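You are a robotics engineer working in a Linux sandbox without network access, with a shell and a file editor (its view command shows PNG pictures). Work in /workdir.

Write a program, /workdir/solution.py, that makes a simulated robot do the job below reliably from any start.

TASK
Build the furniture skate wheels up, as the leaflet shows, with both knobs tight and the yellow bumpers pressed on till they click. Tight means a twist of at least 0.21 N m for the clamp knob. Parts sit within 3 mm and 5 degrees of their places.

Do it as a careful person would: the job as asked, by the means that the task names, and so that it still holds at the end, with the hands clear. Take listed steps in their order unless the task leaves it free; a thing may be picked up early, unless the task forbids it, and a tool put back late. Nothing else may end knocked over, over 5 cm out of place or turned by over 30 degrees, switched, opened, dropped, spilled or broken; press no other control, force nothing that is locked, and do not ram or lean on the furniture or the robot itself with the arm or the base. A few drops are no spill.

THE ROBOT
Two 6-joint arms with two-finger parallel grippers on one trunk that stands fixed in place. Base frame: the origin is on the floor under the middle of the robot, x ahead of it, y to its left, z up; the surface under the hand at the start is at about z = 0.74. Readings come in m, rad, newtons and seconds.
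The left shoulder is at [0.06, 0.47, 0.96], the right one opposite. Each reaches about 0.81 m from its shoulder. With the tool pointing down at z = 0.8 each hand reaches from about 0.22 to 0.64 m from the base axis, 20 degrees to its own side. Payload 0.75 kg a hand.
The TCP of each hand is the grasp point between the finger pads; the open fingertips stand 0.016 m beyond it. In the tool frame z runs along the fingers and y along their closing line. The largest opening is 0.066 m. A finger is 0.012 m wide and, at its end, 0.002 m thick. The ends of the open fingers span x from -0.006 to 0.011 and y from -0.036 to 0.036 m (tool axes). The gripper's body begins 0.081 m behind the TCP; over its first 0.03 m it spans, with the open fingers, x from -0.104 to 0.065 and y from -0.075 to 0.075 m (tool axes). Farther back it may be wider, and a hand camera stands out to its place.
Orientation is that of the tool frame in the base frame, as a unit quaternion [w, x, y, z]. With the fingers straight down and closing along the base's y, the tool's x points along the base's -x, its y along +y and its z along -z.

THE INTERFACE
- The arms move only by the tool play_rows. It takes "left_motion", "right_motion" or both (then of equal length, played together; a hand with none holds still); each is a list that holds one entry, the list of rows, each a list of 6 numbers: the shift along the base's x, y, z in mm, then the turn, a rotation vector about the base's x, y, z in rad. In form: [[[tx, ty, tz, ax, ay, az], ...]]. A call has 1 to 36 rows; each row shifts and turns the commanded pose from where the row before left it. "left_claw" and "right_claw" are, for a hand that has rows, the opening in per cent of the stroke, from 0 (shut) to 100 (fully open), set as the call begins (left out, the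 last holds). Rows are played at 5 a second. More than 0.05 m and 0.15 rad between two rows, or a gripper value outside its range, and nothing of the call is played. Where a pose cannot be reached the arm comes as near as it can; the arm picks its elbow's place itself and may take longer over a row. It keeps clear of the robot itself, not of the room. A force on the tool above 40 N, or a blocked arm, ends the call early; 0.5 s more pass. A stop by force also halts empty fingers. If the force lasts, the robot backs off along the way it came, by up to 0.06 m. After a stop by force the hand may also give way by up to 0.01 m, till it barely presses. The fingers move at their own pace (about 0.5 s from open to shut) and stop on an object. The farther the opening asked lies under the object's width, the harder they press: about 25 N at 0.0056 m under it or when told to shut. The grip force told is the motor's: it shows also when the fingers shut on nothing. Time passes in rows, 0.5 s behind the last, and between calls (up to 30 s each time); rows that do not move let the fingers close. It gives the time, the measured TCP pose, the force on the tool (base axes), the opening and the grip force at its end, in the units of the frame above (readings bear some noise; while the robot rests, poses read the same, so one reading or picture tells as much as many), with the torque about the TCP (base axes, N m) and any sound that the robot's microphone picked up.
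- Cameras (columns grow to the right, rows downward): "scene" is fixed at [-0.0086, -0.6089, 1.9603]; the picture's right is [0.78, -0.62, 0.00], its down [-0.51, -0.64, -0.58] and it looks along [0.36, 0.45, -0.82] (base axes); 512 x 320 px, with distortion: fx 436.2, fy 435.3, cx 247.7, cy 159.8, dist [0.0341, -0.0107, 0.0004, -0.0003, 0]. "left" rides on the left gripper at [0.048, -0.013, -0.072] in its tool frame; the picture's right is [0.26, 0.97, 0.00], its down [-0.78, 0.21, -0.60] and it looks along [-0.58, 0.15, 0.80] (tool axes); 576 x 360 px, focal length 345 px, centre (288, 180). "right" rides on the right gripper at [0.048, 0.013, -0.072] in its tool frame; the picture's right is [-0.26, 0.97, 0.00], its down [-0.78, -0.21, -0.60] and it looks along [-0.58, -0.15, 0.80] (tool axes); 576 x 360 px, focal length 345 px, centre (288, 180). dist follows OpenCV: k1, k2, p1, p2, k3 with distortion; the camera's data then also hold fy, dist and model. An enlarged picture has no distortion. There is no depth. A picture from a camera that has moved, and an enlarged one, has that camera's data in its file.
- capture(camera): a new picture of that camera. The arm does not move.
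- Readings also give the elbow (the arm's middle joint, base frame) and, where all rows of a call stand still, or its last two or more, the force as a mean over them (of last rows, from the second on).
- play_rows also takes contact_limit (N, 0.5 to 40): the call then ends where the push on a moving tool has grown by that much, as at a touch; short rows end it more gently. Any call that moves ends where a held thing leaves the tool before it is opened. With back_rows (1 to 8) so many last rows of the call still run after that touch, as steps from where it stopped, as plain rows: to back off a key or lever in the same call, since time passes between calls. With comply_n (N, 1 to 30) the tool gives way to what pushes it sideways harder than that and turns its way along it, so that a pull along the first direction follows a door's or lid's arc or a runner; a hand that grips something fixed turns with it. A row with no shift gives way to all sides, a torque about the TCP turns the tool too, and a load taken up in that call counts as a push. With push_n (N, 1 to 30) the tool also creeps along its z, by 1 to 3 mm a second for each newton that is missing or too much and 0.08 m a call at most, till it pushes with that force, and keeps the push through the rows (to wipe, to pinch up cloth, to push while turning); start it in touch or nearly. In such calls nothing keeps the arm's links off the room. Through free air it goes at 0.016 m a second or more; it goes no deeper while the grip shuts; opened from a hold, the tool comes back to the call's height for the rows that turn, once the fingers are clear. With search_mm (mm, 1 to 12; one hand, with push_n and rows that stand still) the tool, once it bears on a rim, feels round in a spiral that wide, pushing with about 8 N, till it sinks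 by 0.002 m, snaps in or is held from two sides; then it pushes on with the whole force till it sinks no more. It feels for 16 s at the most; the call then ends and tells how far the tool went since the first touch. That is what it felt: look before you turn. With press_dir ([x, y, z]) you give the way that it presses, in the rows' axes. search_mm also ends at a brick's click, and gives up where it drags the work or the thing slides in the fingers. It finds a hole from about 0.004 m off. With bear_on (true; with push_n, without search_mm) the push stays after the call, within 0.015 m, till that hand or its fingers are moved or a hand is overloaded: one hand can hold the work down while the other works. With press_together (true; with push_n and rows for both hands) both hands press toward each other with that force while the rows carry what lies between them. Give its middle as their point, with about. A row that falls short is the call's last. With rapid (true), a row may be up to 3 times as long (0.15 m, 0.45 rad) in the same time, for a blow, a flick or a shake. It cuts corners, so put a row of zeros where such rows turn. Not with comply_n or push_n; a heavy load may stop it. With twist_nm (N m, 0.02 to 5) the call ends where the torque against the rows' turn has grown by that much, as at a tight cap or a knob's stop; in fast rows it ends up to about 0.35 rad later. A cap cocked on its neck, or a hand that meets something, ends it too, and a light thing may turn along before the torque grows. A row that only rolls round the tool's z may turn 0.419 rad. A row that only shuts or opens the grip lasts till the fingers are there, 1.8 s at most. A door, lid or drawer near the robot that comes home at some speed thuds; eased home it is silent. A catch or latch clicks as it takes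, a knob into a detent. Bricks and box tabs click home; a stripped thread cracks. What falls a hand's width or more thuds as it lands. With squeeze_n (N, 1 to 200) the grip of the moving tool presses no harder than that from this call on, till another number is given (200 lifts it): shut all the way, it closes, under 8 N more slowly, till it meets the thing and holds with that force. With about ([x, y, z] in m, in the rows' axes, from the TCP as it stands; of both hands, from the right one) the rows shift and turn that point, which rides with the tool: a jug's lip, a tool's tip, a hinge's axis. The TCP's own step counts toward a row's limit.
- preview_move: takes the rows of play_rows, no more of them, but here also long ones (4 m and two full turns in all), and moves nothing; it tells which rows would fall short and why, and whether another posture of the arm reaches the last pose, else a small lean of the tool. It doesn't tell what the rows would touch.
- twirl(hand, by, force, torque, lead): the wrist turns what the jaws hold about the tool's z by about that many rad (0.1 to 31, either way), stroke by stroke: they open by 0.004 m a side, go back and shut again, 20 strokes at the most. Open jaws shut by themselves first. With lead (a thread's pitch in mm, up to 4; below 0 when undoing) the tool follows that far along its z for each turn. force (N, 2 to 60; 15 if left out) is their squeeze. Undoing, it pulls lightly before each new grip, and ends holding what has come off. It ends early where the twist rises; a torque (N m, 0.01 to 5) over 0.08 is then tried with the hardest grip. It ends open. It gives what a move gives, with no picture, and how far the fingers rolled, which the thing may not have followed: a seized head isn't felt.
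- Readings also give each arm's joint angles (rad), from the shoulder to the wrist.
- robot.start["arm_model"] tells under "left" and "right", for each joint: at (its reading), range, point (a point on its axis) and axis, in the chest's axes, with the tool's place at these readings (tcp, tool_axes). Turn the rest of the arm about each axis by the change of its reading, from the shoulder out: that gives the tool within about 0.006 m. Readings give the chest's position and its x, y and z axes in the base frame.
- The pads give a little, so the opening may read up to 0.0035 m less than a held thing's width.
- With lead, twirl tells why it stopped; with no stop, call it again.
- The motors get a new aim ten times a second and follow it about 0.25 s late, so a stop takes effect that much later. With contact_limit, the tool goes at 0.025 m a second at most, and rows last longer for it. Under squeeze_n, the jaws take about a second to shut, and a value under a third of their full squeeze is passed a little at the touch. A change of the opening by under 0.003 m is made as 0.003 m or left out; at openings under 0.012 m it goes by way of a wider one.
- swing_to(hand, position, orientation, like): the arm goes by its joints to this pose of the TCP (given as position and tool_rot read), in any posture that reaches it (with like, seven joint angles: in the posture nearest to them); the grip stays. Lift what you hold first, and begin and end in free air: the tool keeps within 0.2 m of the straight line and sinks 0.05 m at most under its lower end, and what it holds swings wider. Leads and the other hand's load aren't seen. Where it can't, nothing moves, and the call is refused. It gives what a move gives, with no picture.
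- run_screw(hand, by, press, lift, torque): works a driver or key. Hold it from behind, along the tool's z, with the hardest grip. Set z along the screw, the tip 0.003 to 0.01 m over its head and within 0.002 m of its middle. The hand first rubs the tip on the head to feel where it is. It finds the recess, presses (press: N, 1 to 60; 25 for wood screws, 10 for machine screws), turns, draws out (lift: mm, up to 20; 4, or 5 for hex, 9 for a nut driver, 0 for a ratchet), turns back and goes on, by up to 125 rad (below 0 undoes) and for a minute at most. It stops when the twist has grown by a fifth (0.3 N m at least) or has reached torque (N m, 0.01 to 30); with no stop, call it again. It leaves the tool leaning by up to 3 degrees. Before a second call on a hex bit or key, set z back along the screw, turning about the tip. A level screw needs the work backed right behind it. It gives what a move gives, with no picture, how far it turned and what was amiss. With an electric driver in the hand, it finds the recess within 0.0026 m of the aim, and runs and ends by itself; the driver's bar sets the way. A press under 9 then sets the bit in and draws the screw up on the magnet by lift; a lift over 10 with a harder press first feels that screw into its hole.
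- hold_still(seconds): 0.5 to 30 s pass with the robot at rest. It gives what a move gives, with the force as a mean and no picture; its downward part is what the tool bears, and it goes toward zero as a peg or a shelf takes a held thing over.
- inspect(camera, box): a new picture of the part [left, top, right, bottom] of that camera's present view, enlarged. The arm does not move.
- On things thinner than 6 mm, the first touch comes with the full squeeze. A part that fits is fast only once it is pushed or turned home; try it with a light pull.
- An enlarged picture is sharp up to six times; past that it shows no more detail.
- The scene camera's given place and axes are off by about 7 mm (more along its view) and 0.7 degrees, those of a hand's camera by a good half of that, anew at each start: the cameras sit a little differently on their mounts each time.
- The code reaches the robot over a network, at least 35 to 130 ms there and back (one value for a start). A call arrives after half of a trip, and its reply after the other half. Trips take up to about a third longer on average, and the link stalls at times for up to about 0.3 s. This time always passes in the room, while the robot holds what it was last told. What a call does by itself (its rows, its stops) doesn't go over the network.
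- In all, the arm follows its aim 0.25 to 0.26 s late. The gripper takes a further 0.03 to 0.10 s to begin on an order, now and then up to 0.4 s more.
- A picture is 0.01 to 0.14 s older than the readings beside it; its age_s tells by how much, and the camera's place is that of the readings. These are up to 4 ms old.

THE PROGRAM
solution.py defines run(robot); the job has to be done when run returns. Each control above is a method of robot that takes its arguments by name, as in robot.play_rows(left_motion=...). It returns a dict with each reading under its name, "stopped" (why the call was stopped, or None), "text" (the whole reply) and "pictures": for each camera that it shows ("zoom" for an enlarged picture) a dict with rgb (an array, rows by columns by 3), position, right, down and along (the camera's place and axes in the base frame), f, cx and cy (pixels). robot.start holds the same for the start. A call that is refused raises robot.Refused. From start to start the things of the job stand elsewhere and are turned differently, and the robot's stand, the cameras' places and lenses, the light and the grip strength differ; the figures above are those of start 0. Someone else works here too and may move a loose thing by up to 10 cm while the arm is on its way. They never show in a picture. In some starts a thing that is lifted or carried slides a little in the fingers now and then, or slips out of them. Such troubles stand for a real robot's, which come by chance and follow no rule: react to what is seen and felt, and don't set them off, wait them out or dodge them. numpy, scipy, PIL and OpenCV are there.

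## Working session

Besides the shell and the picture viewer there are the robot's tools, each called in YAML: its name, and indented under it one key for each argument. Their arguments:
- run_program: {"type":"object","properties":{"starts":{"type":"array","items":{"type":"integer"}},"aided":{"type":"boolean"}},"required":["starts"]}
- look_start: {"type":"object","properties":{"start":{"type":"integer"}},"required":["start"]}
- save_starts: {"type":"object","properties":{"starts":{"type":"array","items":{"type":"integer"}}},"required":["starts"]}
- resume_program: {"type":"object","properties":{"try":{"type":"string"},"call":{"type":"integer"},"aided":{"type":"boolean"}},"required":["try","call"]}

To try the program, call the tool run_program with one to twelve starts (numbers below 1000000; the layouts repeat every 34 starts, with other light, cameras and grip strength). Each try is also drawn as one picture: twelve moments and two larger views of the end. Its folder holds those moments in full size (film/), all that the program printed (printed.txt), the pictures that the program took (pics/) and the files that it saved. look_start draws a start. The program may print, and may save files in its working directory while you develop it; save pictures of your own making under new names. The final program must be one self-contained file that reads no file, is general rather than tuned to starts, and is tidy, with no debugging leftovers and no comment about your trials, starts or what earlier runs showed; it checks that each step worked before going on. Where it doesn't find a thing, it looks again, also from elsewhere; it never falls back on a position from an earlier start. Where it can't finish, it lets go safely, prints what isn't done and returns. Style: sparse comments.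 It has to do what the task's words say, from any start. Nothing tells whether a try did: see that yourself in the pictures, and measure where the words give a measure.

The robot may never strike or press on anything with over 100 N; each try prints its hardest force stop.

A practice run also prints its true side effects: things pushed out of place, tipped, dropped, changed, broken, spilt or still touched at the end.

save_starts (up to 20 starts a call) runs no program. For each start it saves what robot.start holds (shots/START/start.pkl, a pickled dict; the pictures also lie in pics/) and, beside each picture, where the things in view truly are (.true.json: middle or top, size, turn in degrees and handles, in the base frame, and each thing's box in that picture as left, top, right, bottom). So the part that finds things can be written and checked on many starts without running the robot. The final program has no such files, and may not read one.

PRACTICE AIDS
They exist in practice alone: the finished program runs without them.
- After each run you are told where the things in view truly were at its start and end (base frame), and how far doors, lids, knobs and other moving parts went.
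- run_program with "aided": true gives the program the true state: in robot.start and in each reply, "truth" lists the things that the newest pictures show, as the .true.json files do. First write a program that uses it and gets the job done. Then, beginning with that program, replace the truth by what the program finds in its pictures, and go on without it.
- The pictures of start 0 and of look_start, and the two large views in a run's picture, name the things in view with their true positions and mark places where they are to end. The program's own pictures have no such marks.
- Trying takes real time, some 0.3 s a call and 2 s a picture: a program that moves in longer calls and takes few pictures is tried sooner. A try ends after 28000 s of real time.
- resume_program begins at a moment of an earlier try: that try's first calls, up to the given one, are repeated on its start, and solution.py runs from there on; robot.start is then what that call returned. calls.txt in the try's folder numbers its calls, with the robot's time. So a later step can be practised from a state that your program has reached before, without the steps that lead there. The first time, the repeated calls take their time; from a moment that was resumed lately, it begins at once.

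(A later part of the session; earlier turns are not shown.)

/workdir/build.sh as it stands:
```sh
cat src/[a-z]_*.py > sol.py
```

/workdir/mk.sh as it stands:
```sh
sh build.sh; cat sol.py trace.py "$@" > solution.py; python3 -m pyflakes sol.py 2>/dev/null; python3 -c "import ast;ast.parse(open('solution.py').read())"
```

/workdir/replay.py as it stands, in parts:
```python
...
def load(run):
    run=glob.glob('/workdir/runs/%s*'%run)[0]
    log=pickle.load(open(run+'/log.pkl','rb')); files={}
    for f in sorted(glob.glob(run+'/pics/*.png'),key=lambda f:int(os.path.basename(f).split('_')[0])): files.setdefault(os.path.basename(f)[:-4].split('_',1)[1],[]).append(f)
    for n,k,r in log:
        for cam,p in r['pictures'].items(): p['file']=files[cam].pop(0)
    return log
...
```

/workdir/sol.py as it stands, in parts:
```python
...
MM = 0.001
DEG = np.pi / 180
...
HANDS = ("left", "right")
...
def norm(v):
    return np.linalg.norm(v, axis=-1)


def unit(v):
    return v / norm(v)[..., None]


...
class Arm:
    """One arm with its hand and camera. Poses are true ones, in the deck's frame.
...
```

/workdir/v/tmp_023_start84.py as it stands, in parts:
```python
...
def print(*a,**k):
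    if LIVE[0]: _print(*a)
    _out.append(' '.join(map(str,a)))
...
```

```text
start 120: the program ran to its end; ended at 1411 s after 918 calls; force stops 0; side effects: none; picture: runs/027_start120/film.png
truly, at the start (base frame, m): castor middle [0.52, 0.165, 0.775], turned -90.0 degrees; castor middle [0.641, 0.366, 0.775], turned -67.0 degrees; castor middle [0.665, -0.414, 0.775], turned 77.0 degrees; castor middle [0.568, -0.312, 0.775], turned 6.0 degrees; keeper bar middle [0.62, 0.178, 0.76], turned -149.0 degrees; keeper bar middle [0.513, -0.493, 0.76], turned -178.0 degrees; corner bumper middle [0.36, 0.247, 0.75], turned 1.0 degrees; corner bumper middle [0.43, -0.295, 0.764], turned 90.0 degrees; corner bumper middle [0.48, -0.397, 0.764], turned -52.0 degrees; clamp knob middle [0.675, 0.263, 0.767], turned -37.0 degrees; clamp knob middle [0.592, -0.38, 0.767], turned 11.0 degrees; castor wheel middle [0.52, 0.165, 0.788], turned to -0.0 degrees (shut 0.0, open 360.0); castor wheel middle [0.568, -0.312, 0.788], turned to -0.0 degrees (shut 0.0, open 360.0); skate deck middle [0.535, -0.07, 0.777], turned -90.0 degrees; skate job board middle [0.535, -0.07, 0.752], turned -90.0 degrees; castor wheel middle [0.665, -0.414, 0.788], turned to -0.0 degrees (shut 0.0, open 360.0)
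truly, at the end (base frame, m): castor middle [0.469, 0.016, 0.796], turned -90.0 degrees; castor middle [0.598, 0.017, 0.796], turned -90.0 degrees; castor middle [0.598, -0.153, 0.796], turned 90.0 degrees; castor middle [0.47, -0.154, 0.796], turned 89.0 degrees; keeper bar middle [0.534, 0.016, 0.784], turned -90.0 degrees; keeper bar middle [0.535, -0.153, 0.784], turned -90.0 degrees; corner bumper middle [0.621, 0.068, 0.785], turned 93.0 degrees; corner bumper middle [0.447, 0.068, 0.785], turned -15.0 degrees; corner bumper middle [0.447, -0.206, 0.785], turned 104.0 degrees; corner bumper middle [0.621, -0.206, 0.785], turned -21.0 degrees; clamp knob middle [0.534, 0.016, 0.803], turned -119.0 degrees; clamp knob middle [0.534, -0.154, 0.803], turned -9.0 degrees; towel middle [0.522, 0.586, 0.761], its own corners [[0.486, 0.559, 0.743], [0.572, 0.481, 0.743], [0.551, 0.742, 0.745], [0.388, 0.587, 0.744]], 30% lying open; orange t-shirt middle [0.521, -0.671, 0.772], its own corners (two of the hem, then the upper outer ends) [[0.436, -0.685, 0.742], [0.513, -0.667, 0.741], [0.569, -0.769, 0.741], [0.464, -0.597, 0.741]], the middle of its top edge [0.611, -0.699, 0.742], 20% lying open
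truly, parts that move: castor wheel turns from 0 (shut) to 360 (open) degrees: -0 at the start, -0 to 0.5 on the way, 0.5 at the end; castor wheel turns from 0 (shut) to 360 (open) degrees: -0 at the start, -0 to -0 on the way, -0 at the end; castor wheel turns from 0 (shut) to 360 (open) degrees: -0 at the start, -0 to -0 on the way, 0 at the end; castor wheel turns from 0 (shut) to 360 (open) degrees: 0 at the start, 0 to 0 on the way, -0 at the end; castor wheel turns from 0 (shut) to 360 (open) degrees: -0 at the start, -0 to -0 on the way, -0 at the end; castor wheel turns from 0 (shut) to 360 (open) degrees: -0 at the start, -0 to -0 on the way, -0 at the end; castor wheel turns from 0 (shut) to 360 (open) degrees: -0 at the start, -0 to -0 on the way, -0 at the end; castor wheel turns from 0 (shut) to 360 (open) degrees: -0 at the start, -0 to -0 on the way, -0 at the end
castor: stopped in row 6 (right hand): the held thing left the tool; the commanded pose is now the measured one
keeper bar: it could not be brought over its place
The skate is built.

start 121: the program ran to its end; ended at 1114 s after 637 calls; force stops 0; side effects: none; picture: runs/027_start121/film.png
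truly, at the start (base frame, m): castor middle [0.518, 0.235, 0.775], turned 32.0 degrees; castor middle [0.685, 0.287, 0.775], turned 112.0 degrees; castor middle [0.641, -0.458, 0.775], turned 173.0 degrees; castor middle [0.571, -0.268, 0.775], turned 133.0 degrees; keeper bar middle [0.609, 0.309, 0.76], turned 170.0 degrees; keeper bar middle [0.538, -0.472, 0.756], turned 113.0 degrees; corner bumper middle [0.409, 0.204, 0.764], turned 32.0 degrees; corner bumper middle [0.452, 0.366, 0.764], turned -48.0 degrees; corner bumper middle [0.453, -0.248, 0.764], turned 79.0 degrees; corner bumper middle [0.33, -0.298, 0.75], turned -59.0 degrees; clamp knob middle [0.541, 0.394, 0.767], turned 113.0 degrees; clamp knob middle [0.642, -0.368, 0.767], turned -93.0 degrees; castor wheel middle [0.518, 0.235, 0.788], turned to -0.0 degrees (shut 0.0, open 360.0); skate deck middle [0.535, -0.02, 0.777], turned -90.0 degrees; skate job board middle [0.535, -0.02, 0.752], turned -90.0 degrees; castor wheel middle [0.685, 0.287, 0.788], turned to 0.0 degrees (shut 0.0, open 360.0)
truly, at the end (base frame, m): castor middle [0.47, 0.066, 0.796], turned -90.0 degrees; castor middle [0.599, 0.066, 0.796], turned 90.0 degrees; castor middle [0.599, -0.104, 0.796], turned -90.0 degrees; castor middle [0.471, -0.103, 0.796], turned -90.0 degrees; keeper bar middle [0.535, 0.066, 0.784], turned -91.0 degrees; keeper bar middle [0.535, -0.103, 0.784], turned -90.0 degrees; corner bumper middle [0.621, 0.119, 0.785], turned 47.0 degrees; corner bumper middle [0.447, 0.118, 0.785], turned -77.0 degrees; corner bumper middle [0.621, -0.155, 0.785], turned 79.0 degrees; corner bumper middle [0.447, -0.156, 0.785], turned -40.0 degrees; clamp knob middle [0.534, 0.066, 0.803],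 turned 19.0 degrees; clamp knob middle [0.534, -0.104, 0.803], turned -114.0 degrees; orange t-shirt middle [0.521, -0.62, 0.772], its own corners (two of the hem, then the upper outer ends) [[0.436, -0.635, 0.742], [0.513, -0.617, 0.741], [0.569, -0.719, 0.741], [0.464, -0.547, 0.741]], the middle of its top edge [0.611, -0.648, 0.742], 20% lying open; towel middle [0.522, 0.636, 0.761], its own corners [[0.486, 0.609, 0.743], [0.571, 0.531, 0.743], [0.55, 0.793, 0.745], [0.388, 0.637, 0.744]], 30% lying open
truly, parts that move: castor wheel turns from 0 (shut) to 360 (open) degrees: -0 at the start, -0 to -0 on the way, 0 at the end; castor wheel turns from 0 (shut) to 360 (open) degrees: 0 at the start, -0.1 to 0 on the way, -0.1 at the end; castor wheel turns from 0 (shut) to 360 (open) degrees: -0 at the start, -0.9 to -0 on the way, -0.9 at the end; castor wheel turns from 0 (shut) to 360 (open) degrees: 0 at the start, 0 to 0 on the way, 0 at the end; castor wheel turns from 0 (shut) to 360 (open) degrees: -0.6 at the start, -0.6 to -0.6 on the way, -0.6 at the end; castor wheel turns from 0 (shut) to 360 (open) degrees: -0.1 at the start, -0.1 to -0.1 on the way, -0.1 at the end; castor wheel turns from 0 (shut) to 360 (open) degrees: 19.9 at the start, 19.9 to 19.9 on the way, 19.9 at the end; castor wheel turns from 0 (shut) to 360 (open) degrees: 19.9 at the start, 19.9 to 19.9 on the way, 19.9 at the end
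The skate is built.
```

```bash
cd /workdir; ls runs/027_start112 runs/027_start112/film; python3 - <<'E'
import cv2,glob,os,numpy as np
rows=[]
for s in (109,111,112,117):
    fs=sorted(glob.glob('/workdir/runs/027_start%d/pics/*.png'%s),key=lambda f:int(os.path.basename(f).split('_')[0]))
    im=cv2.imread('/workdir/runs/027_start%d/film.png'%s); print(im.shape,len(fs))
E
```

```text
runs/027_start112:
calls.txt
film
film.png
pics
printed.txt
solution.py

runs/027_start112/film:
00_0s.png
01_46s.png
02_81s.png
03_121s.png
04_176s.png
05_254s.png
06_357s.png
07_495s.png
08_679s.png
09_803s.png
10_942s.png
11_1092s.png
(1000, 1280, 3) 77
(1000, 1280, 3) 73
(1000, 1280, 3) 73
(1000, 1280, 3) 79
```

View /workdir/runs/027_start112/film.png

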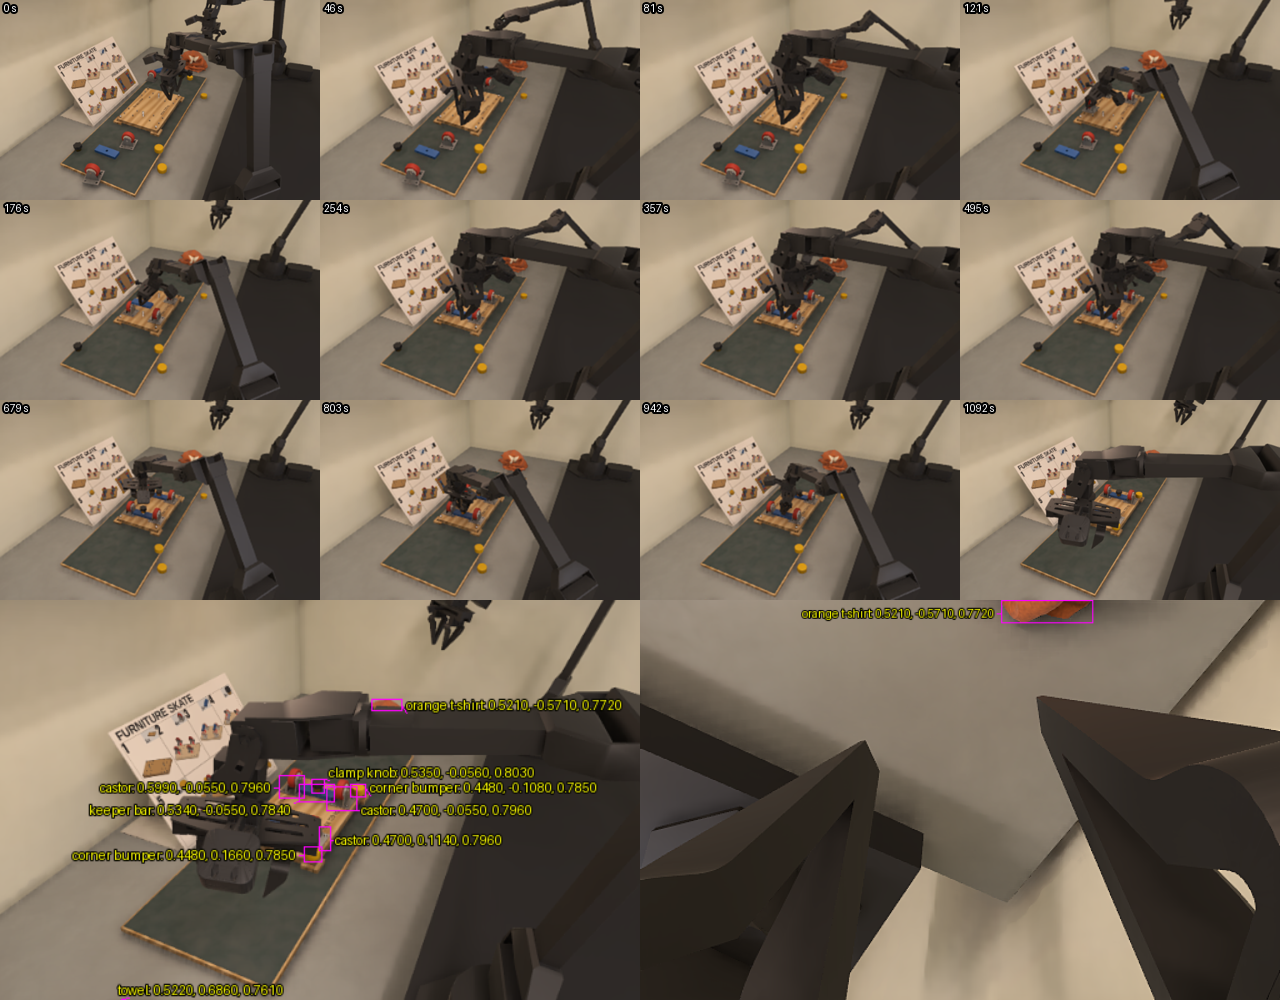

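```bash
cd /workdir; cat > last.py <<'E'
"""last.py run start... : the hand camera's pictures after each bumper's click"""
import cv2,glob,os,sys,numpy as np
rows=[]
for s in sys.argv[2:]:
    d='/workdir/runs/%s_start%s'%(sys.argv[1],s)
    fs=sorted(glob.glob(d+'/pics/*.png'),key=lambda f:int(os.path.basename(f).split('_')[0]))
    ims=[cv2.resize(cv2.imread(f),(346,216),interpolation=cv2.INTER_AREA) for f in fs[-13::4]]
    cv2.putText(ims[0],s,(4,18),0,.6,(255,255,255),2); rows.append(np.hstack(ims))
cv2.imwrite('v/m.png',np.vstack(rows))
E
python3 last.py 027 109 111 112 117; tail -5 runs/027_start112/calls.txt | cut -c1-200; for s in 109 111 112 117; do grep -c -i "snap" runs/027_start$s/calls.txt; done
```

```text
632 1084.9 s play_rows
633 1086.9 s play_rows
634 1087.0 s capture
635 1090.8 s play_rows
636 1092.4 s play_rows
0
0
0
0
```

View /workdir/v/m.png

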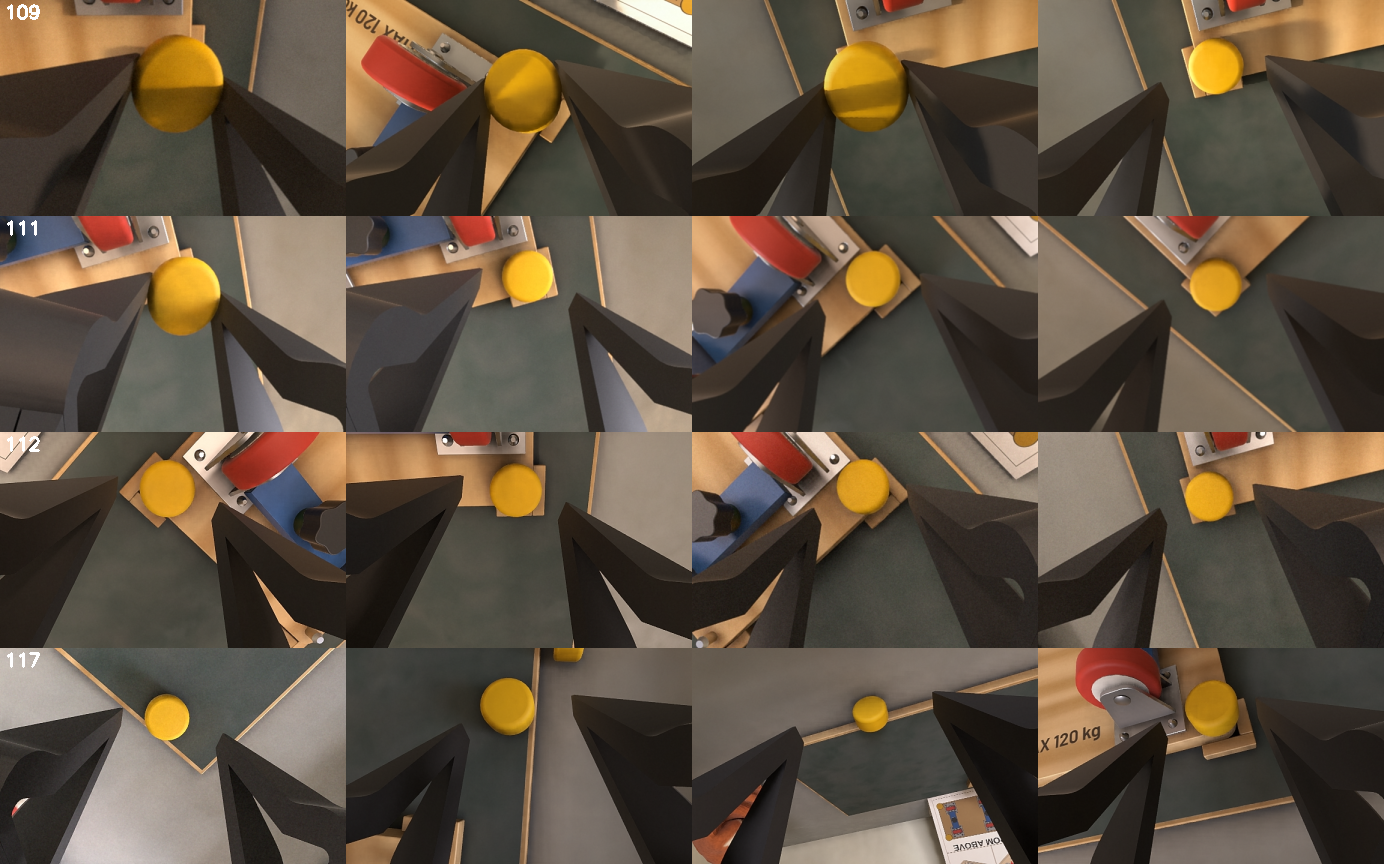

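```bash
cd /workdir; cat > t22.py <<'E'
import pickle
from sol import *
np.set_printoptions(precision=3,suppress=True,linewidth=170)
st=pickle.load(open('shots/6/start.pkl','rb'))
class R: start=st
arms=[Arm(R,s) for s in HANDS]
c=arms[0].chain; print(c.shoulder,arms[1].chain.shoulder,c.upper,c.fore,c.hand,c.kink,c.limits.T)
deck=np.array([.635,.08,.775])
for name,p in (('castor',(64,-85,34)),('stud',(0,-85,33)),('peg',(87,-137,11)),('castorL',(64,85,34)),('pegL',(87,137,11))):
    P=deck+np.array(p)*MM
    for a in arms:
        d=P-a.chain.shoulder; out=[]
        for lean in range(30,100,5):
            ax=np.r_[unit(d[:2])*np.sin(lean*DEG),-np.cos(lean*DEG)]
            w=d-ax*(c.hand+.008)
            out.append(round(1000*(c.upper+c.fore-norm(w))))
        print(name,a.side,round(norm(d)*1000),'slack by lean 30..95',out)
E
python3 t22.py
```

```text
[0.06 0.47 0.96] [ 0.06 -0.47  0.96] 0.30590145326491314 0.299908479799392 0.1997224295345611 0.19592668125306367 [[-3.054 -1.815  0.035 -3.054 -1.833 -3.054]
 [ 3.054  1.222  3.107  3.054  2.199  3.054]]
castor left 810 slack by lean 30..95 [-87, -72, -57, -44, -32, -21, -12, -5, 0, 2, 3, 2, -2, -7]
castor right 805 slack by lean 30..95 [-81, -66, -51, -38, -26, -15, -6, 0, 5, 8, 9, 8, 4, -2]
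stud left 761 slack by lean 30..95 [-37, -21, -7, 7, 19, 29, 38, 45, 49, 52, 52, 51, 47, 41]
stud right 755 slack by lean 30..95 [-30, -15, 0, 13, 25, 36, 44, 51, 56, 58, 58, 57, 53, 47]
peg left 864 slack by lean 30..95 [-137, -121, -107, -94, -82, -72, -64, -58, -53, -51, -50, -52, -56, -62]
peg right 799 slack by lean 30..95 [-71, -55, -41, -28, -17, -7, 1, 8, 12, 14, 14, 12, 7, 1]
castorL left 724 slack by lean 30..95 [1, 17, 31, 45, 57, 67, 76, 82, 87, 89, 89, 87, 83, 77]
castorL right 913 slack by lean 30..95 [-192, -176, -162, -148, -136, -126, -117, -110, -104, -101, -100, -101, -104, -108]
pegL left 730 slack by lean 30..95 [1, 16, 30, 43, 55, 64, 72, 78, 82, 84, 83, 80, 75, 69]
pegL right 970 slack by lean 30..95 [-244, -229, -215, -202, -190, -180, -172, -165, -160, -157, -156, -157, -161, -166]
```

```bash
cd /workdir; cp final.py final_027.py; sh mk.sh; cmp solution.py final.py | head -1
```

```text
solution.py final.py differ: byte 19275, line 451
```

run_program:
  starts: [123,124,125,128,129,130,131,132,139,143,151,181]

```text
start 123: the program ran to its end; ended at 1896 s after 1205 calls; force stops 1, the hardest at 40 N; side effects: none; picture: runs/028_start123/film.png
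truly, at the start (base frame, m): castor middle [0.575, 0.227, 0.775], turned -123.0 degrees; castor middle [0.709, 0.329, 0.775], turned 172.0 degrees; castor middle [0.57, -0.255, 0.775], turned -90.0 degrees; castor middle [0.704, -0.268, 0.775], turned 65.0 degrees; keeper bar middle [0.708, 0.236, 0.76], turned -75.0 degrees; keeper bar middle [0.668, -0.458, 0.76], turned 179.0 degrees; corner bumper middle [0.48, 0.205, 0.764], turned 90.0 degrees; corner bumper middle [0.395, 0.291, 0.75], turned -169.0 degrees; corner bumper middle [0.409, -0.262, 0.757], turned 101.0 degrees; corner bumper middle [0.463, -0.408, 0.764], turned 13.0 degrees; clamp knob middle [0.635, 0.412, 0.767], turned -154.0 degrees; clamp knob middle [0.566, -0.41, 0.767], turned 119.0 degrees; castor wheel middle [0.57, -0.255, 0.788], turned to -0.0 degrees (shut 0.0, open 360.0); castor wheel middle [0.575, 0.227, 0.788], turned to -0.0 degrees (shut 0.0, open 360.0); skate deck middle [0.585, -0.02, 0.777], turned -90.0 degrees
truly, at the end (base frame, m): castor middle [0.648, 0.067, 0.796], turned -90.0 degrees; castor middle [0.519, 0.067, 0.796], turned 90.0 degrees; castor middle [0.648, -0.102, 0.796], turned -90.0 degrees; castor middle [0.52, -0.102, 0.796], turned 90.0 degrees; keeper bar middle [0.584, 0.067, 0.784], turned -91.0 degrees; keeper bar middle [0.585, -0.102, 0.784], turned -91.0 degrees; corner bumper middle [0.671, 0.119, 0.785], turned 105.0 degrees; corner bumper middle [0.497, 0.119, 0.785], turned 161.0 degrees; corner bumper middle [0.497, -0.155, 0.785], turned -20.0 degrees; clamp knob middle [0.584, 0.067, 0.803], turned 117.0 degrees; clamp knob middle [0.584, -0.103, 0.803], turned 100.0 degrees; orange t-shirt middle [0.571, -0.621, 0.772], its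 own corners (two of the hem, then the upper outer ends) [[0.486, -0.635, 0.742], [0.563, -0.617, 0.741], [0.619, -0.719, 0.741], [0.514, -0.547, 0.741]], the middle of its top edge [0.661, -0.649, 0.742], 20% lying open
truly, parts that move: castor wheel turns from 0 (shut) to 360 (open) degrees: -0 at the start, -0.8 to -0 on the way, -0.8 at the end; castor wheel turns from 0 (shut) to 360 (open) degrees: -0 at the start, -0 to -0 on the way, -0 at the end; castor wheel turns from 0 (shut) to 360 (open) degrees: -0 at the start, -0 to -0 on the way, 0 at the end; castor wheel turns from 0 (shut) to 360 (open) degrees: 0 at the start, 0 to 0 on the way, 0 at the end; castor wheel turns from 0 (shut) to 360 (open) degrees: -0.7 at the start, -0.7 to -0.7 on the way, -0.7 at the end; castor wheel turns from 0 (shut) to 360 (open) degrees: -16.7 at the start, -16.7 to -16.7 on the way, -16.7 at the end; castor wheel turns from 0 (shut) to 360 (open) degrees: -16.7 at the start, -16.7 to -16.7 on the way, -16.7 at the end; castor wheel turns from 0 (shut) to 360 (open) degrees: -16.8 at the start, -16.8 to -16.8 on the way, -16.8 at the end
clamp knob: it lies otherwise than it seemed
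clamp knob: it is no longer where it was
The skate is built.
calls 1206 pics 89 time 1896 cpu 60

start 124: the program ran to its end; ended at 1502 s after 911 calls; force stops 0; side effects: none; picture: runs/028_start124/film.png
truly, at the start (base frame, m): castor middle [0.551, 0.264, 0.775], turned 163.0 degrees; castor middle [0.715, 0.36, 0.775], turned -94.0 degrees; castor middle [0.57, -0.205, 0.775], turned -90.0 degrees; castor middle [0.68, -0.205, 0.775], turned -90.0 degrees; keeper bar middle [0.554, 0.463, 0.76], turned 92.0 degrees; keeper bar middle [0.619, -0.333, 0.76], turned -62.0 degrees; corner bumper middle [0.48, 0.255, 0.764], turned 90.0 degrees; corner bumper middle [0.409, 0.348, 0.75], turned 176.0 degrees; corner bumper middle [0.452, -0.206, 0.764], turned -153.0 degrees; corner bumper middle [0.467, -0.334, 0.764], turned -146.0 degrees; clamp knob middle [0.692, 0.425, 0.767], turned 168.0 degrees; clamp knob middle [0.701, -0.271, 0.767], turned 5.0 degrees; castor wheel middle [0.551, 0.264, 0.788], turned to -0.0 degrees (shut 0.0, open 360.0); castor wheel middle [0.57, -0.205, 0.788], turned to 0.0 degrees (shut 0.0, open 360.0); skate deck middle [0.585, 0.03, 0.777], turned -90.0 degrees
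truly, at the end (base frame, m): castor middle [0.521, 0.117, 0.796], turned 90.0 degrees; castor middle [0.649, 0.117, 0.796], turned -91.0 degrees; keeper bar middle [0.585, 0.116, 0.784], turned -90.0 degrees; corner bumper middle [0.498, 0.169, 0.785], turned -136.0 degrees; clamp knob middle [0.585, 0.117, 0.803], turned 71.0 degrees; orange t-shirt middle [0.571, -0.571, 0.772], its own corners (two of the hem, then the upper outer ends) [[0.486, -0.585, 0.742], [0.563, -0.567, 0.741], [0.619, -0.669, 0.741], [0.514, -0.497, 0.741]], the middle of its top edge [0.661, -0.599, 0.742], 20% lying open; towel middle [0.572, 0.686, 0.761], its own corners [[0.536, 0.659, 0.743], [0.622, 0.581, 0.743], [0.601, 0.842, 0.745], [0.438, 0.687, 0.744]], 30% lying open
truly, parts that move: castor wheel turns from 0 (shut) to 360 (open) degrees: -0 at the start, -0 to -0 on the way, 0 at the end; castor wheel turns from 0 (shut) to 360 (open) degrees: 0 at the start, 0 to 0 on the way, -0 at the end; castor wheel turns from 0 (shut) to 360 (open) degrees: 0 at the start, 0 to 0 on the way, -0 at the end; castor wheel turns from 0 (shut) to 360 (open) degrees: -0 at the start, -0 to 13.6 on the way, 13.6 at the end; castor wheel turns from 0 (shut) to 360 (open) degrees: 0 at the start, 0 to 0 on the way, 0 at the end; castor wheel turns from 0 (shut) to 360 (open) degrees: -1.8 at the start, -1.8 to -1.8 on the way, -1.8 at the end; castor wheel turns from 0 (shut) to 360 (open) degrees: -1.4 at the start, -1.4 to -1.4 on the way, -1.4 at the end; castor wheel turns from 0 (shut) to 360 (open) degrees: -17.8 at the start, -17.8 to -17.8 on the way, -17.8 at the end
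The skate is built.
calls 912 pics 71 time 1502 cpu 49

start 125: the program ran to its end; ended at 1299 s after 803 calls; force stops 0; side effects: none; picture: runs/028_start125/film.png
truly, at the start (base frame, m): castor middle [0.52, 0.115, 0.775], turned -90.0 degrees; castor middle [0.595, 0.309, 0.775], turned -82.0 degrees; castor middle [0.532, -0.354, 0.775], turned 93.0 degrees; castor middle [0.63, -0.355, 0.775], turned -90.0 degrees; keeper bar middle [0.608, 0.209, 0.76], turned -177.0 degrees; keeper bar middle [0.656, -0.535, 0.76], turned -104.0 degrees; corner bumper middle [0.446, 0.101, 0.764], turned -27.0 degrees; corner bumper middle [0.485, 0.26, 0.764], turned -134.0 degrees; corner bumper middle [0.439, -0.342, 0.764], turned 90.0 degrees; corner bumper middle [0.355, -0.403, 0.757], turned 104.0 degrees; clamp knob middle [0.669, 0.198, 0.767], turned 48.0 degrees; clamp knob middle [0.67, -0.437, 0.767], turned 96.0 degrees; castor wheel middle [0.52, 0.115, 0.788], turned to -0.0 degrees (shut 0.0, open 360.0); skate deck middle [0.535, -0.12, 0.777], turned -90.0 degrees; skate job board middle [0.535, -0.12, 0.752], turned -90.0 degrees; castor wheel middle [0.532, -0.354, 0.788], turned to 0.0 degrees (shut 0.0, open 360.0)
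truly, at the end (base frame, m): castor middle [0.471, -0.036, 0.796], turned -90.0 degrees; castor middle [0.599, -0.036, 0.796], turned 90.0 degrees; castor middle [0.599, -0.206, 0.796], turned 90.0 degrees; castor middle [0.471, -0.206, 0.796], turned -90.0 degrees; keeper bar middle [0.536, -0.036, 0.784], turned 90.0 degrees; keeper bar middle [0.535, -0.205, 0.784], turned -90.0 degrees; corner bumper middle [0.448, 0.016, 0.785], turned -28.0 degrees; corner bumper middle [0.622, 0.016, 0.785], turned 167.0 degrees; corner bumper middle [0.622, -0.258, 0.785], turned 105.0 degrees; corner bumper middle [0.448, -0.258, 0.785], turned 51.0 degrees; clamp knob middle [0.535, -0.036, 0.803], turned -41.0 degrees; clamp knob middle [0.535, -0.206, 0.803], turned 78.0 degrees; towel middle [0.522, 0.536, 0.761], its own corners [[0.486, 0.509, 0.743], [0.571, 0.431, 0.743], [0.55, 0.693, 0.745], [0.388, 0.537, 0.744]], 30% lying open; orange t-shirt middle [0.521, -0.72, 0.772], its own corners (two of the hem, then the upper outer ends) [[0.436, -0.735, 0.742], [0.513, -0.717, 0.741], [0.569, -0.819, 0.741], [0.464, -0.647, 0.741]], the middle of its top edge [0.611, -0.748, 0.742], 20% lying open; castor wheel middle [0.471, -0.206, 0.809], turned to -5.4 degrees (shut 0.0, open 360.0)
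truly, parts that move: castor wheel turns from 0 (shut) to 360 (open) degrees: -0 at the start, -0 to 0.7 on the way, 0.7 at the end; castor wheel turns from 0 (shut) to 360 (open) degrees: 0 at the start, 0 to 0.3 on the way, 0.3 at the end; castor wheel turns from 0 (shut) to 360 (open) degrees: -0 at the start, -0.3 to -0 on the way, -0.3 at the end; castor wheel turns from 0 (shut) to 360 (open) degrees: -0 at the start, -0 to -0 on the way, 0 at the end; castor wheel turns from 0 (shut) to 360 (open) degrees: 0 at the start, -5.4 to 0 on the way, -5.4 at the end; castor wheel turns from 0 (shut) to 360 (open) degrees: 0.2 at the start, 0.2 to 0.2 on the way, 0.2 at the end; castor wheel turns from 0 (shut) to 360 (open) degrees: 0.2 at the start, 0.2 to 0.2 on the way, 0.2 at the end; castor wheel turns from 0 (shut) to 360 (open) degrees: 0.2 at the start, 0.2 to 0.2 on the way, 0.2 at the end
castor: the fingers did not close on it
The skate is built.
calls 804 pics 95 time 1299 cpu 78

start 128: the program ran to its end; ended at 1704 s after 1049 calls; force stops 0; side effects: none; picture: runs/028_start128/film.png
truly, at the start (base frame, m): castor middle [0.57, 0.265, 0.775], turned -90.0 degrees; castor middle [0.751, 0.352, 0.773], turned -128.0 degrees; castor middle [0.57, -0.205, 0.775], turned -90.0 degrees; castor middle [0.662, -0.217, 0.775], turned 109.0 degrees; keeper bar middle [0.559, 0.413, 0.76], turned 14.0 degrees; keeper bar middle [0.675, -0.35, 0.76], turned 170.0 degrees; corner bumper middle [0.445, 0.264, 0.764], turned 145.0 degrees; corner bumper middle [0.484, 0.402, 0.764], turned 74.0 degrees; corner bumper middle [0.396, -0.191, 0.75], turned -51.0 degrees; corner bumper middle [0.437, -0.352, 0.764], turned -1.0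 degrees; clamp knob middle [0.712, 0.423, 0.767], turned -177.0 degrees; clamp knob middle [0.575, -0.346, 0.767], turned -142.0 degrees; castor wheel middle [0.57, 0.265, 0.788], turned to -0.0 degrees (shut 0.0, open 360.0); castor wheel middle [0.57, -0.205, 0.788], turned to -0.0 degrees (shut 0.0, open 360.0); skate deck middle [0.585, 0.03, 0.777], turned -90.0 degrees; skate job board middle [0.585, 0.03, 0.752], turned -90.0 degrees
truly, at the end (base frame, m): castor middle [0.65, 0.117, 0.796], turned -90.0 degrees; castor middle [0.521, 0.117, 0.796], turned -89.0 degrees; castor middle [0.649, -0.052, 0.796], turned -90.0 degrees; castor middle [0.521, -0.052, 0.796], turned 90.0 degrees; keeper bar middle [0.585, 0.117, 0.784], turned -91.0 degrees; keeper bar middle [0.586, -0.052, 0.784], turned 89.0 degrees; corner bumper middle [0.672, 0.169, 0.785], turned 175.0 degrees; corner bumper middle [0.498, 0.169, 0.785], turned 45.0 degrees; corner bumper middle [0.499, -0.105, 0.785], turned -38.0 degrees; corner bumper middle [0.673, -0.105, 0.785], turned 74.0 degrees; clamp knob middle [0.586, 0.117, 0.803], turned 89.0 degrees; clamp knob middle [0.586, -0.053, 0.803], turned -165.0 degrees; orange t-shirt middle [0.571, -0.571, 0.772], its own corners (two of the hem, then the upper outer ends) [[0.486, -0.585, 0.742], [0.563, -0.567, 0.741], [0.619, -0.669, 0.741], [0.514, -0.497, 0.741]], the middle of its top edge [0.661, -0.599, 0.742], 20% lying open; towel middle [0.572, 0.686, 0.761], its own corners [[0.536, 0.659, 0.743], [0.622, 0.581, 0.743], [0.601, 0.842, 0.745], [0.438, 0.687, 0.744]], 30% lying open
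truly, parts that move: castor wheel turns from 0 (shut) to 360 (open) degrees: -0 at the start, -0 to 0.3 on the way, 0.3 at the end; castor wheel turns from 0 (shut) to 360 (open) degrees: -0 at the start, -0 to -0 on the way, -0 at the end; castor wheel turns from 0 (shut) to 360 (open) degrees: -0 at the start, -0 to 0.7 on the way, 0.7 at the end; castor wheel turns from 0 (shut) to 360 (open) degrees: -0 at the start, -15.9 to 83.6 on the way, 83.6 at the end; castor wheel turns from 0 (shut) to 360 (open) degrees: 7.6 at the start, 7.6 to 7.6 on the way, 7.6 at the end; castor wheel turns from 0 (shut) to 360 (open) degrees: -15.9 at the start, -15.9 to -15.9 on the way, -15.9 at the end; castor wheel turns from 0 (shut) to 360 (open) degrees: -16 at the start, -16 to -16 on the way, -16 at the end; castor wheel turns from 0 (shut) to 360 (open) degrees: -16 at the start, -16 to -16 on the way, -16 at the end
clamp knob: it is not where it was put
The skate is built.
calls 1050 pics 82 time 1704 cpu 54

start 129: the program ran to its end; ended at 1472 s after 905 calls; force stops 0; side effects: none; picture: runs/028_start129/film.png
truly, at the start (base frame, m): castor middle [0.564, 0.247, 0.775], turned 156.0 degrees; castor middle [0.603, 0.381, 0.775], turned -133.0 degrees; castor middle [0.727, -0.345, 0.775], turned 177.0 degrees; castor middle [0.653, -0.257, 0.775], turned 43.0 degrees; keeper bar middle [0.728, 0.321, 0.76], turned 101.0 degrees; keeper bar middle [0.582, -0.468, 0.758], turned 155.0 degrees; corner bumper middle [0.51, 0.408, 0.764], turned 67.0 degrees; corner bumper middle [0.46, 0.234, 0.764], turned 59.0 degrees; corner bumper middle [0.453, -0.246, 0.764], turned -53.0 degrees; corner bumper middle [0.442, -0.379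, 0.764], turned -167.0 degrees; clamp knob middle [0.706, 0.4, 0.767], turned 178.0 degrees; clamp knob middle [0.656, -0.419, 0.767], turned -17.0 degrees; castor wheel middle [0.564, 0.247, 0.788], turned to -0.0 degrees (shut 0.0, open 360.0); skate deck middle [0.585, -0.02, 0.777], turned -90.0 degrees; skate job board middle [0.585, -0.02, 0.752], turned -90.0 degrees; castor wheel middle [0.603, 0.381, 0.788], turned to -0.0 degrees (shut 0.0, open 360.0)
truly, at the end (base frame, m): castor middle [0.649, 0.066, 0.796], turned 90.0 degrees; castor middle [0.52, 0.066, 0.796], turned 90.0 degrees; castor middle [0.649, -0.104, 0.796], turned 90.0 degrees; keeper bar middle [0.585, 0.065, 0.784], turned 89.0 degrees; corner bumper middle [0.497, 0.118, 0.785], turned 25.0 degrees; corner bumper middle [0.671, 0.118, 0.785], turned 101.0 degrees; corner bumper middle [0.671, -0.156, 0.785], turned -99.0 degrees; corner bumper middle [0.497, -0.156, 0.785], turned -135.0 degrees; orange t-shirt middle [0.571, -0.621, 0.772], its own corners (two of the hem, then the upper outer ends) [[0.486, -0.635, 0.742], [0.563, -0.617, 0.741], [0.619, -0.719, 0.741], [0.514, -0.547, 0.741]], the middle of its top edge [0.661, -0.649, 0.742], 20% lying open; towel middle [0.572, 0.636, 0.761], its own corners [[0.536, 0.609, 0.743], [0.622, 0.531, 0.743], [0.601, 0.792, 0.745], [0.438, 0.637, 0.744]], 30% lying open
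truly, parts that move: castor wheel turns from 0 (shut) to 360 (open) degrees: -0 at the start, -0 to 0.1 on the way, 0.1 at the end; castor wheel turns from 0 (shut) to 360 (open) degrees: -0 at the start, -0.1 to -0 on the way, -0.1 at the end; castor wheel turns from 0 (shut) to 360 (open) degrees: -0 at the start, -0 to 0.3 on the way, 0.3 at the end; castor wheel turns from 0 (shut) to 360 (open) degrees: 0 at the start, 0 to 0.5 on the way, 0.5 at the end; castor wheel turns from 0 (shut) to 360 (open) degrees: -0.1 at the start, -0.1 to -0.1 on the way, -0.1 at the end; castor wheel turns from 0 (shut) to 360 (open) degrees: -2.5 at the start, -2.8 to 18.3 on the way, 18.3 at the end; castor wheel turns from 0 (shut) to 360 (open) degrees: -2.4 at the start, -2.5 to -2.4 on the way, -2.5 at the end; castor wheel turns from 0 (shut) to 360 (open) degrees: 1.5 at the start, 1.5 to 1.5 on the way, 1.5 at the end
castor: it is no longer where it was
keeper bar: stopped in row 4 (right hand): the held thing left the tool; the commanded pose is now the measured one
The skate is built.
calls 906 pics 81 time 1472 cpu 59

start 130: the program ran to its end; ended at 1701 s after 969 calls; force stops 0; side effects: none; picture: runs/028_start130/film.png
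truly, at the start (base frame, m): castor middle [0.565, 0.331, 0.775], turned -44.0 degrees; castor middle [0.685, 0.425, 0.775], turned 179.0 degrees; castor middle [0.57, -0.205, 0.775], turned -90.0 degrees; castor middle [0.708, -0.219, 0.775], turned 32.0 degrees; keeper bar middle [0.687, 0.32, 0.76], turned -100.0 degrees; keeper bar middle [0.561, -0.351, 0.76], turned 158.0 degrees; corner bumper middle [0.534, 0.254, 0.764], turned 156.0 degrees; corner bumper middle [0.445, 0.379, 0.764], turned 131.0 degrees; corner bumper middle [0.497, -0.19, 0.764], turned -67.0 degrees; corner bumper middle [0.406, -0.254, 0.75], turned 45.0 degrees; clamp knob middle [0.556, 0.42, 0.767], turned 157.0 degrees; clamp knob middle [0.677, -0.408, 0.767], turned 133.0 degrees; castor wheel middle [0.565, 0.331, 0.788], turned to -0.0 degrees (shut 0.0, open 360.0); skate deck middle [0.585, 0.03, 0.777], turned -90.0 degrees; skate job board middle [0.585, 0.03, 0.752], turned -90.0 degrees; castor wheel middle [0.57, -0.205, 0.788], turned to 0.0 degrees (shut 0.0, open 360.0)
truly, at the end (base frame, m): castor middle [0.649, 0.114, 0.796], turned -90.0 degrees; castor middle [0.521, 0.114, 0.796], turned 90.0 degrees; castor middle [0.649, -0.055, 0.796], turned -90.0 degrees; castor middle [0.521, -0.055, 0.796], turned 90.0 degrees; keeper bar middle [0.585, 0.114, 0.784], turned -91.0 degrees; keeper bar middle [0.585, -0.055, 0.784], turned -90.0 degrees; corner bumper middle [0.672, 0.167, 0.785], turned -174.0 degrees; corner bumper middle [0.498, 0.167, 0.785], turned 101.0 degrees; corner bumper middle [0.672, -0.107, 0.785], turned -98.0 degrees; corner bumper middle [0.498, -0.107, 0.785], turned -3.0 degrees; clamp knob middle [0.585, 0.115, 0.803], turned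 59.0 degrees; clamp knob middle [0.585, -0.055, 0.803], turned 103.0 degrees; orange t-shirt middle [0.571, -0.571, 0.772], its own corners (two of the hem, then the upper outer ends) [[0.486, -0.585, 0.742], [0.563, -0.567, 0.741], [0.619, -0.669, 0.741], [0.514, -0.497, 0.741]], the middle of its top edge [0.661, -0.599, 0.742], 20% lying open; towel middle [0.572, 0.686, 0.761], its own corners [[0.536, 0.659, 0.743], [0.622, 0.581, 0.743], [0.601, 0.842, 0.745], [0.438, 0.687, 0.744]], 30% lying open
truly, parts that move: castor wheel turns from 0 (shut) to 360 (open) degrees: -0 at the start, -0 to -0 on the way, -0 at the end; castor wheel turns from 0 (shut) to 360 (open) degrees: 0 at the start, 0 to 0.6 on the way, 0.6 at the end; castor wheel turns from 0 (shut) to 360 (open) degrees: 0 at the start, -0.2 to 0 on the way, -0.2 at the end; castor wheel turns from 0 (shut) to 360 (open) degrees: -0 at the start, -0.4 to 15.7 on the way, 15.7 at the end; castor wheel turns from 0 (shut) to 360 (open) degrees: -0 at the start, -0 to -0 on the way, -0 at the end; castor wheel turns from 0 (shut) to 360 (open) degrees: 0.8 at the start, 0.8 to 0.8 on the way, 0.8 at the end; castor wheel turns from 0 (shut) to 360 (open) degrees: -10.6 at the start, -10.6 to -10.6 on the way, -10.6 at the end; castor wheel turns from 0 (shut) to 360 (open) degrees: -10.8 at the start, -10.8 to -10.8 on the way, -10.8 at the end
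castor: it is no longer where it was
The skate is built.
calls 970 pics 117 time 1701 cpu 96

start 131: the program ran to its end; ended at 1618 s after 977 calls; force stops 0; side effects: none; picture: runs/028_start131/film.png
truly, at the start (base frame, m): castor middle [0.57, 0.265, 0.775], turned -90.0 degrees; castor middle [0.651, 0.264, 0.775], turned -75.0 degrees; castor middle [0.711, -0.384, 0.775], turned -153.0 degrees; castor middle [0.68, -0.205, 0.775], turned -90.0 degrees; keeper bar middle [0.555, 0.377, 0.76], turned 34.0 degrees; keeper bar middle [0.752, -0.29, 0.757], turned -124.0 degrees; corner bumper middle [0.407, 0.243, 0.757], turned -97.0 degrees; corner bumper middle [0.382, 0.319, 0.75], turned 152.0 degrees; corner bumper middle [0.509, -0.39, 0.764], turned -90.0 degrees; corner bumper middle [0.532, -0.288, 0.764], turned -69.0 degrees; clamp knob middle [0.655, 0.42, 0.767], turned -139.0 degrees; clamp knob middle [0.581, -0.216, 0.767], turned -36.0 degrees; orange t-shirt middle [0.571, -0.571, 0.772], its own corners (two of the hem, then the upper outer ends) [[0.486, -0.585, 0.742], [0.563, -0.567, 0.741], [0.619, -0.669, 0.741], [0.514, -0.497, 0.741]], the middle of its top edge [0.661, -0.599, 0.742], 20% lying open; castor wheel middle [0.57, 0.265, 0.788], turned to -0.0 degrees (shut 0.0, open 360.0); skate deck middle [0.585, 0.03, 0.777], turned -90.0 degrees; skate job board middle [0.585, 0.03, 0.752], turned -90.0 degrees
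truly, at the end (base frame, m): castor middle [0.521, 0.116, 0.796], turned -90.0 degrees; keeper bar middle [0.586, 0.116, 0.784], turned -90.0 degrees; corner bumper middle [0.498, 0.169, 0.785], turned 20.0 degrees; orange t-shirt middle [0.571, -0.571, 0.772], its own corners (two of the hem, then the upper outer ends) [[0.486, -0.585, 0.742], [0.563, -0.567, 0.741], [0.619, -0.669, 0.741], [0.514, -0.497, 0.741]], the middle of its top edge [0.661, -0.599, 0.742], 20% lying open
truly, parts that move: castor wheel turns from 0 (shut) to 360 (open) degrees: -0 at the start, -58.1 to 0.3 on the way, -58.1 at the end; castor wheel turns from 0 (shut) to 360 (open) degrees: -0 at the start, -0 to 0.5 on the way, 0.5 at the end; castor wheel turns from 0 (shut) to 360 (open) degrees: -0 at the start, -0 to -0 on the way, 0 at the end; castor wheel turns from 0 (shut) to 360 (open) degrees: 0 at the start, 0 to 0 on the way, 0 at the end; castor wheel turns from 0 (shut) to 360 (open) degrees: -0 at the start, -0 to 0.4 on the way, 0.4 at the end; castor wheel turns from 0 (shut) to 360 (open) degrees: 1.2 at the start, 1.2 to 1.2 on the way, 1.2 at the end; castor wheel turns from 0 (shut) to 360 (open) degrees: -15.6 at the start, -15.6 to -15.5 on the way, -15.5 at the end; castor wheel turns from 0 (shut) to 360 (open) degrees: -0.2 at the start, -0.2 to -0.2 on the way, -0.2 at the end
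keeper bar: it is not where it was put
The skate is built.
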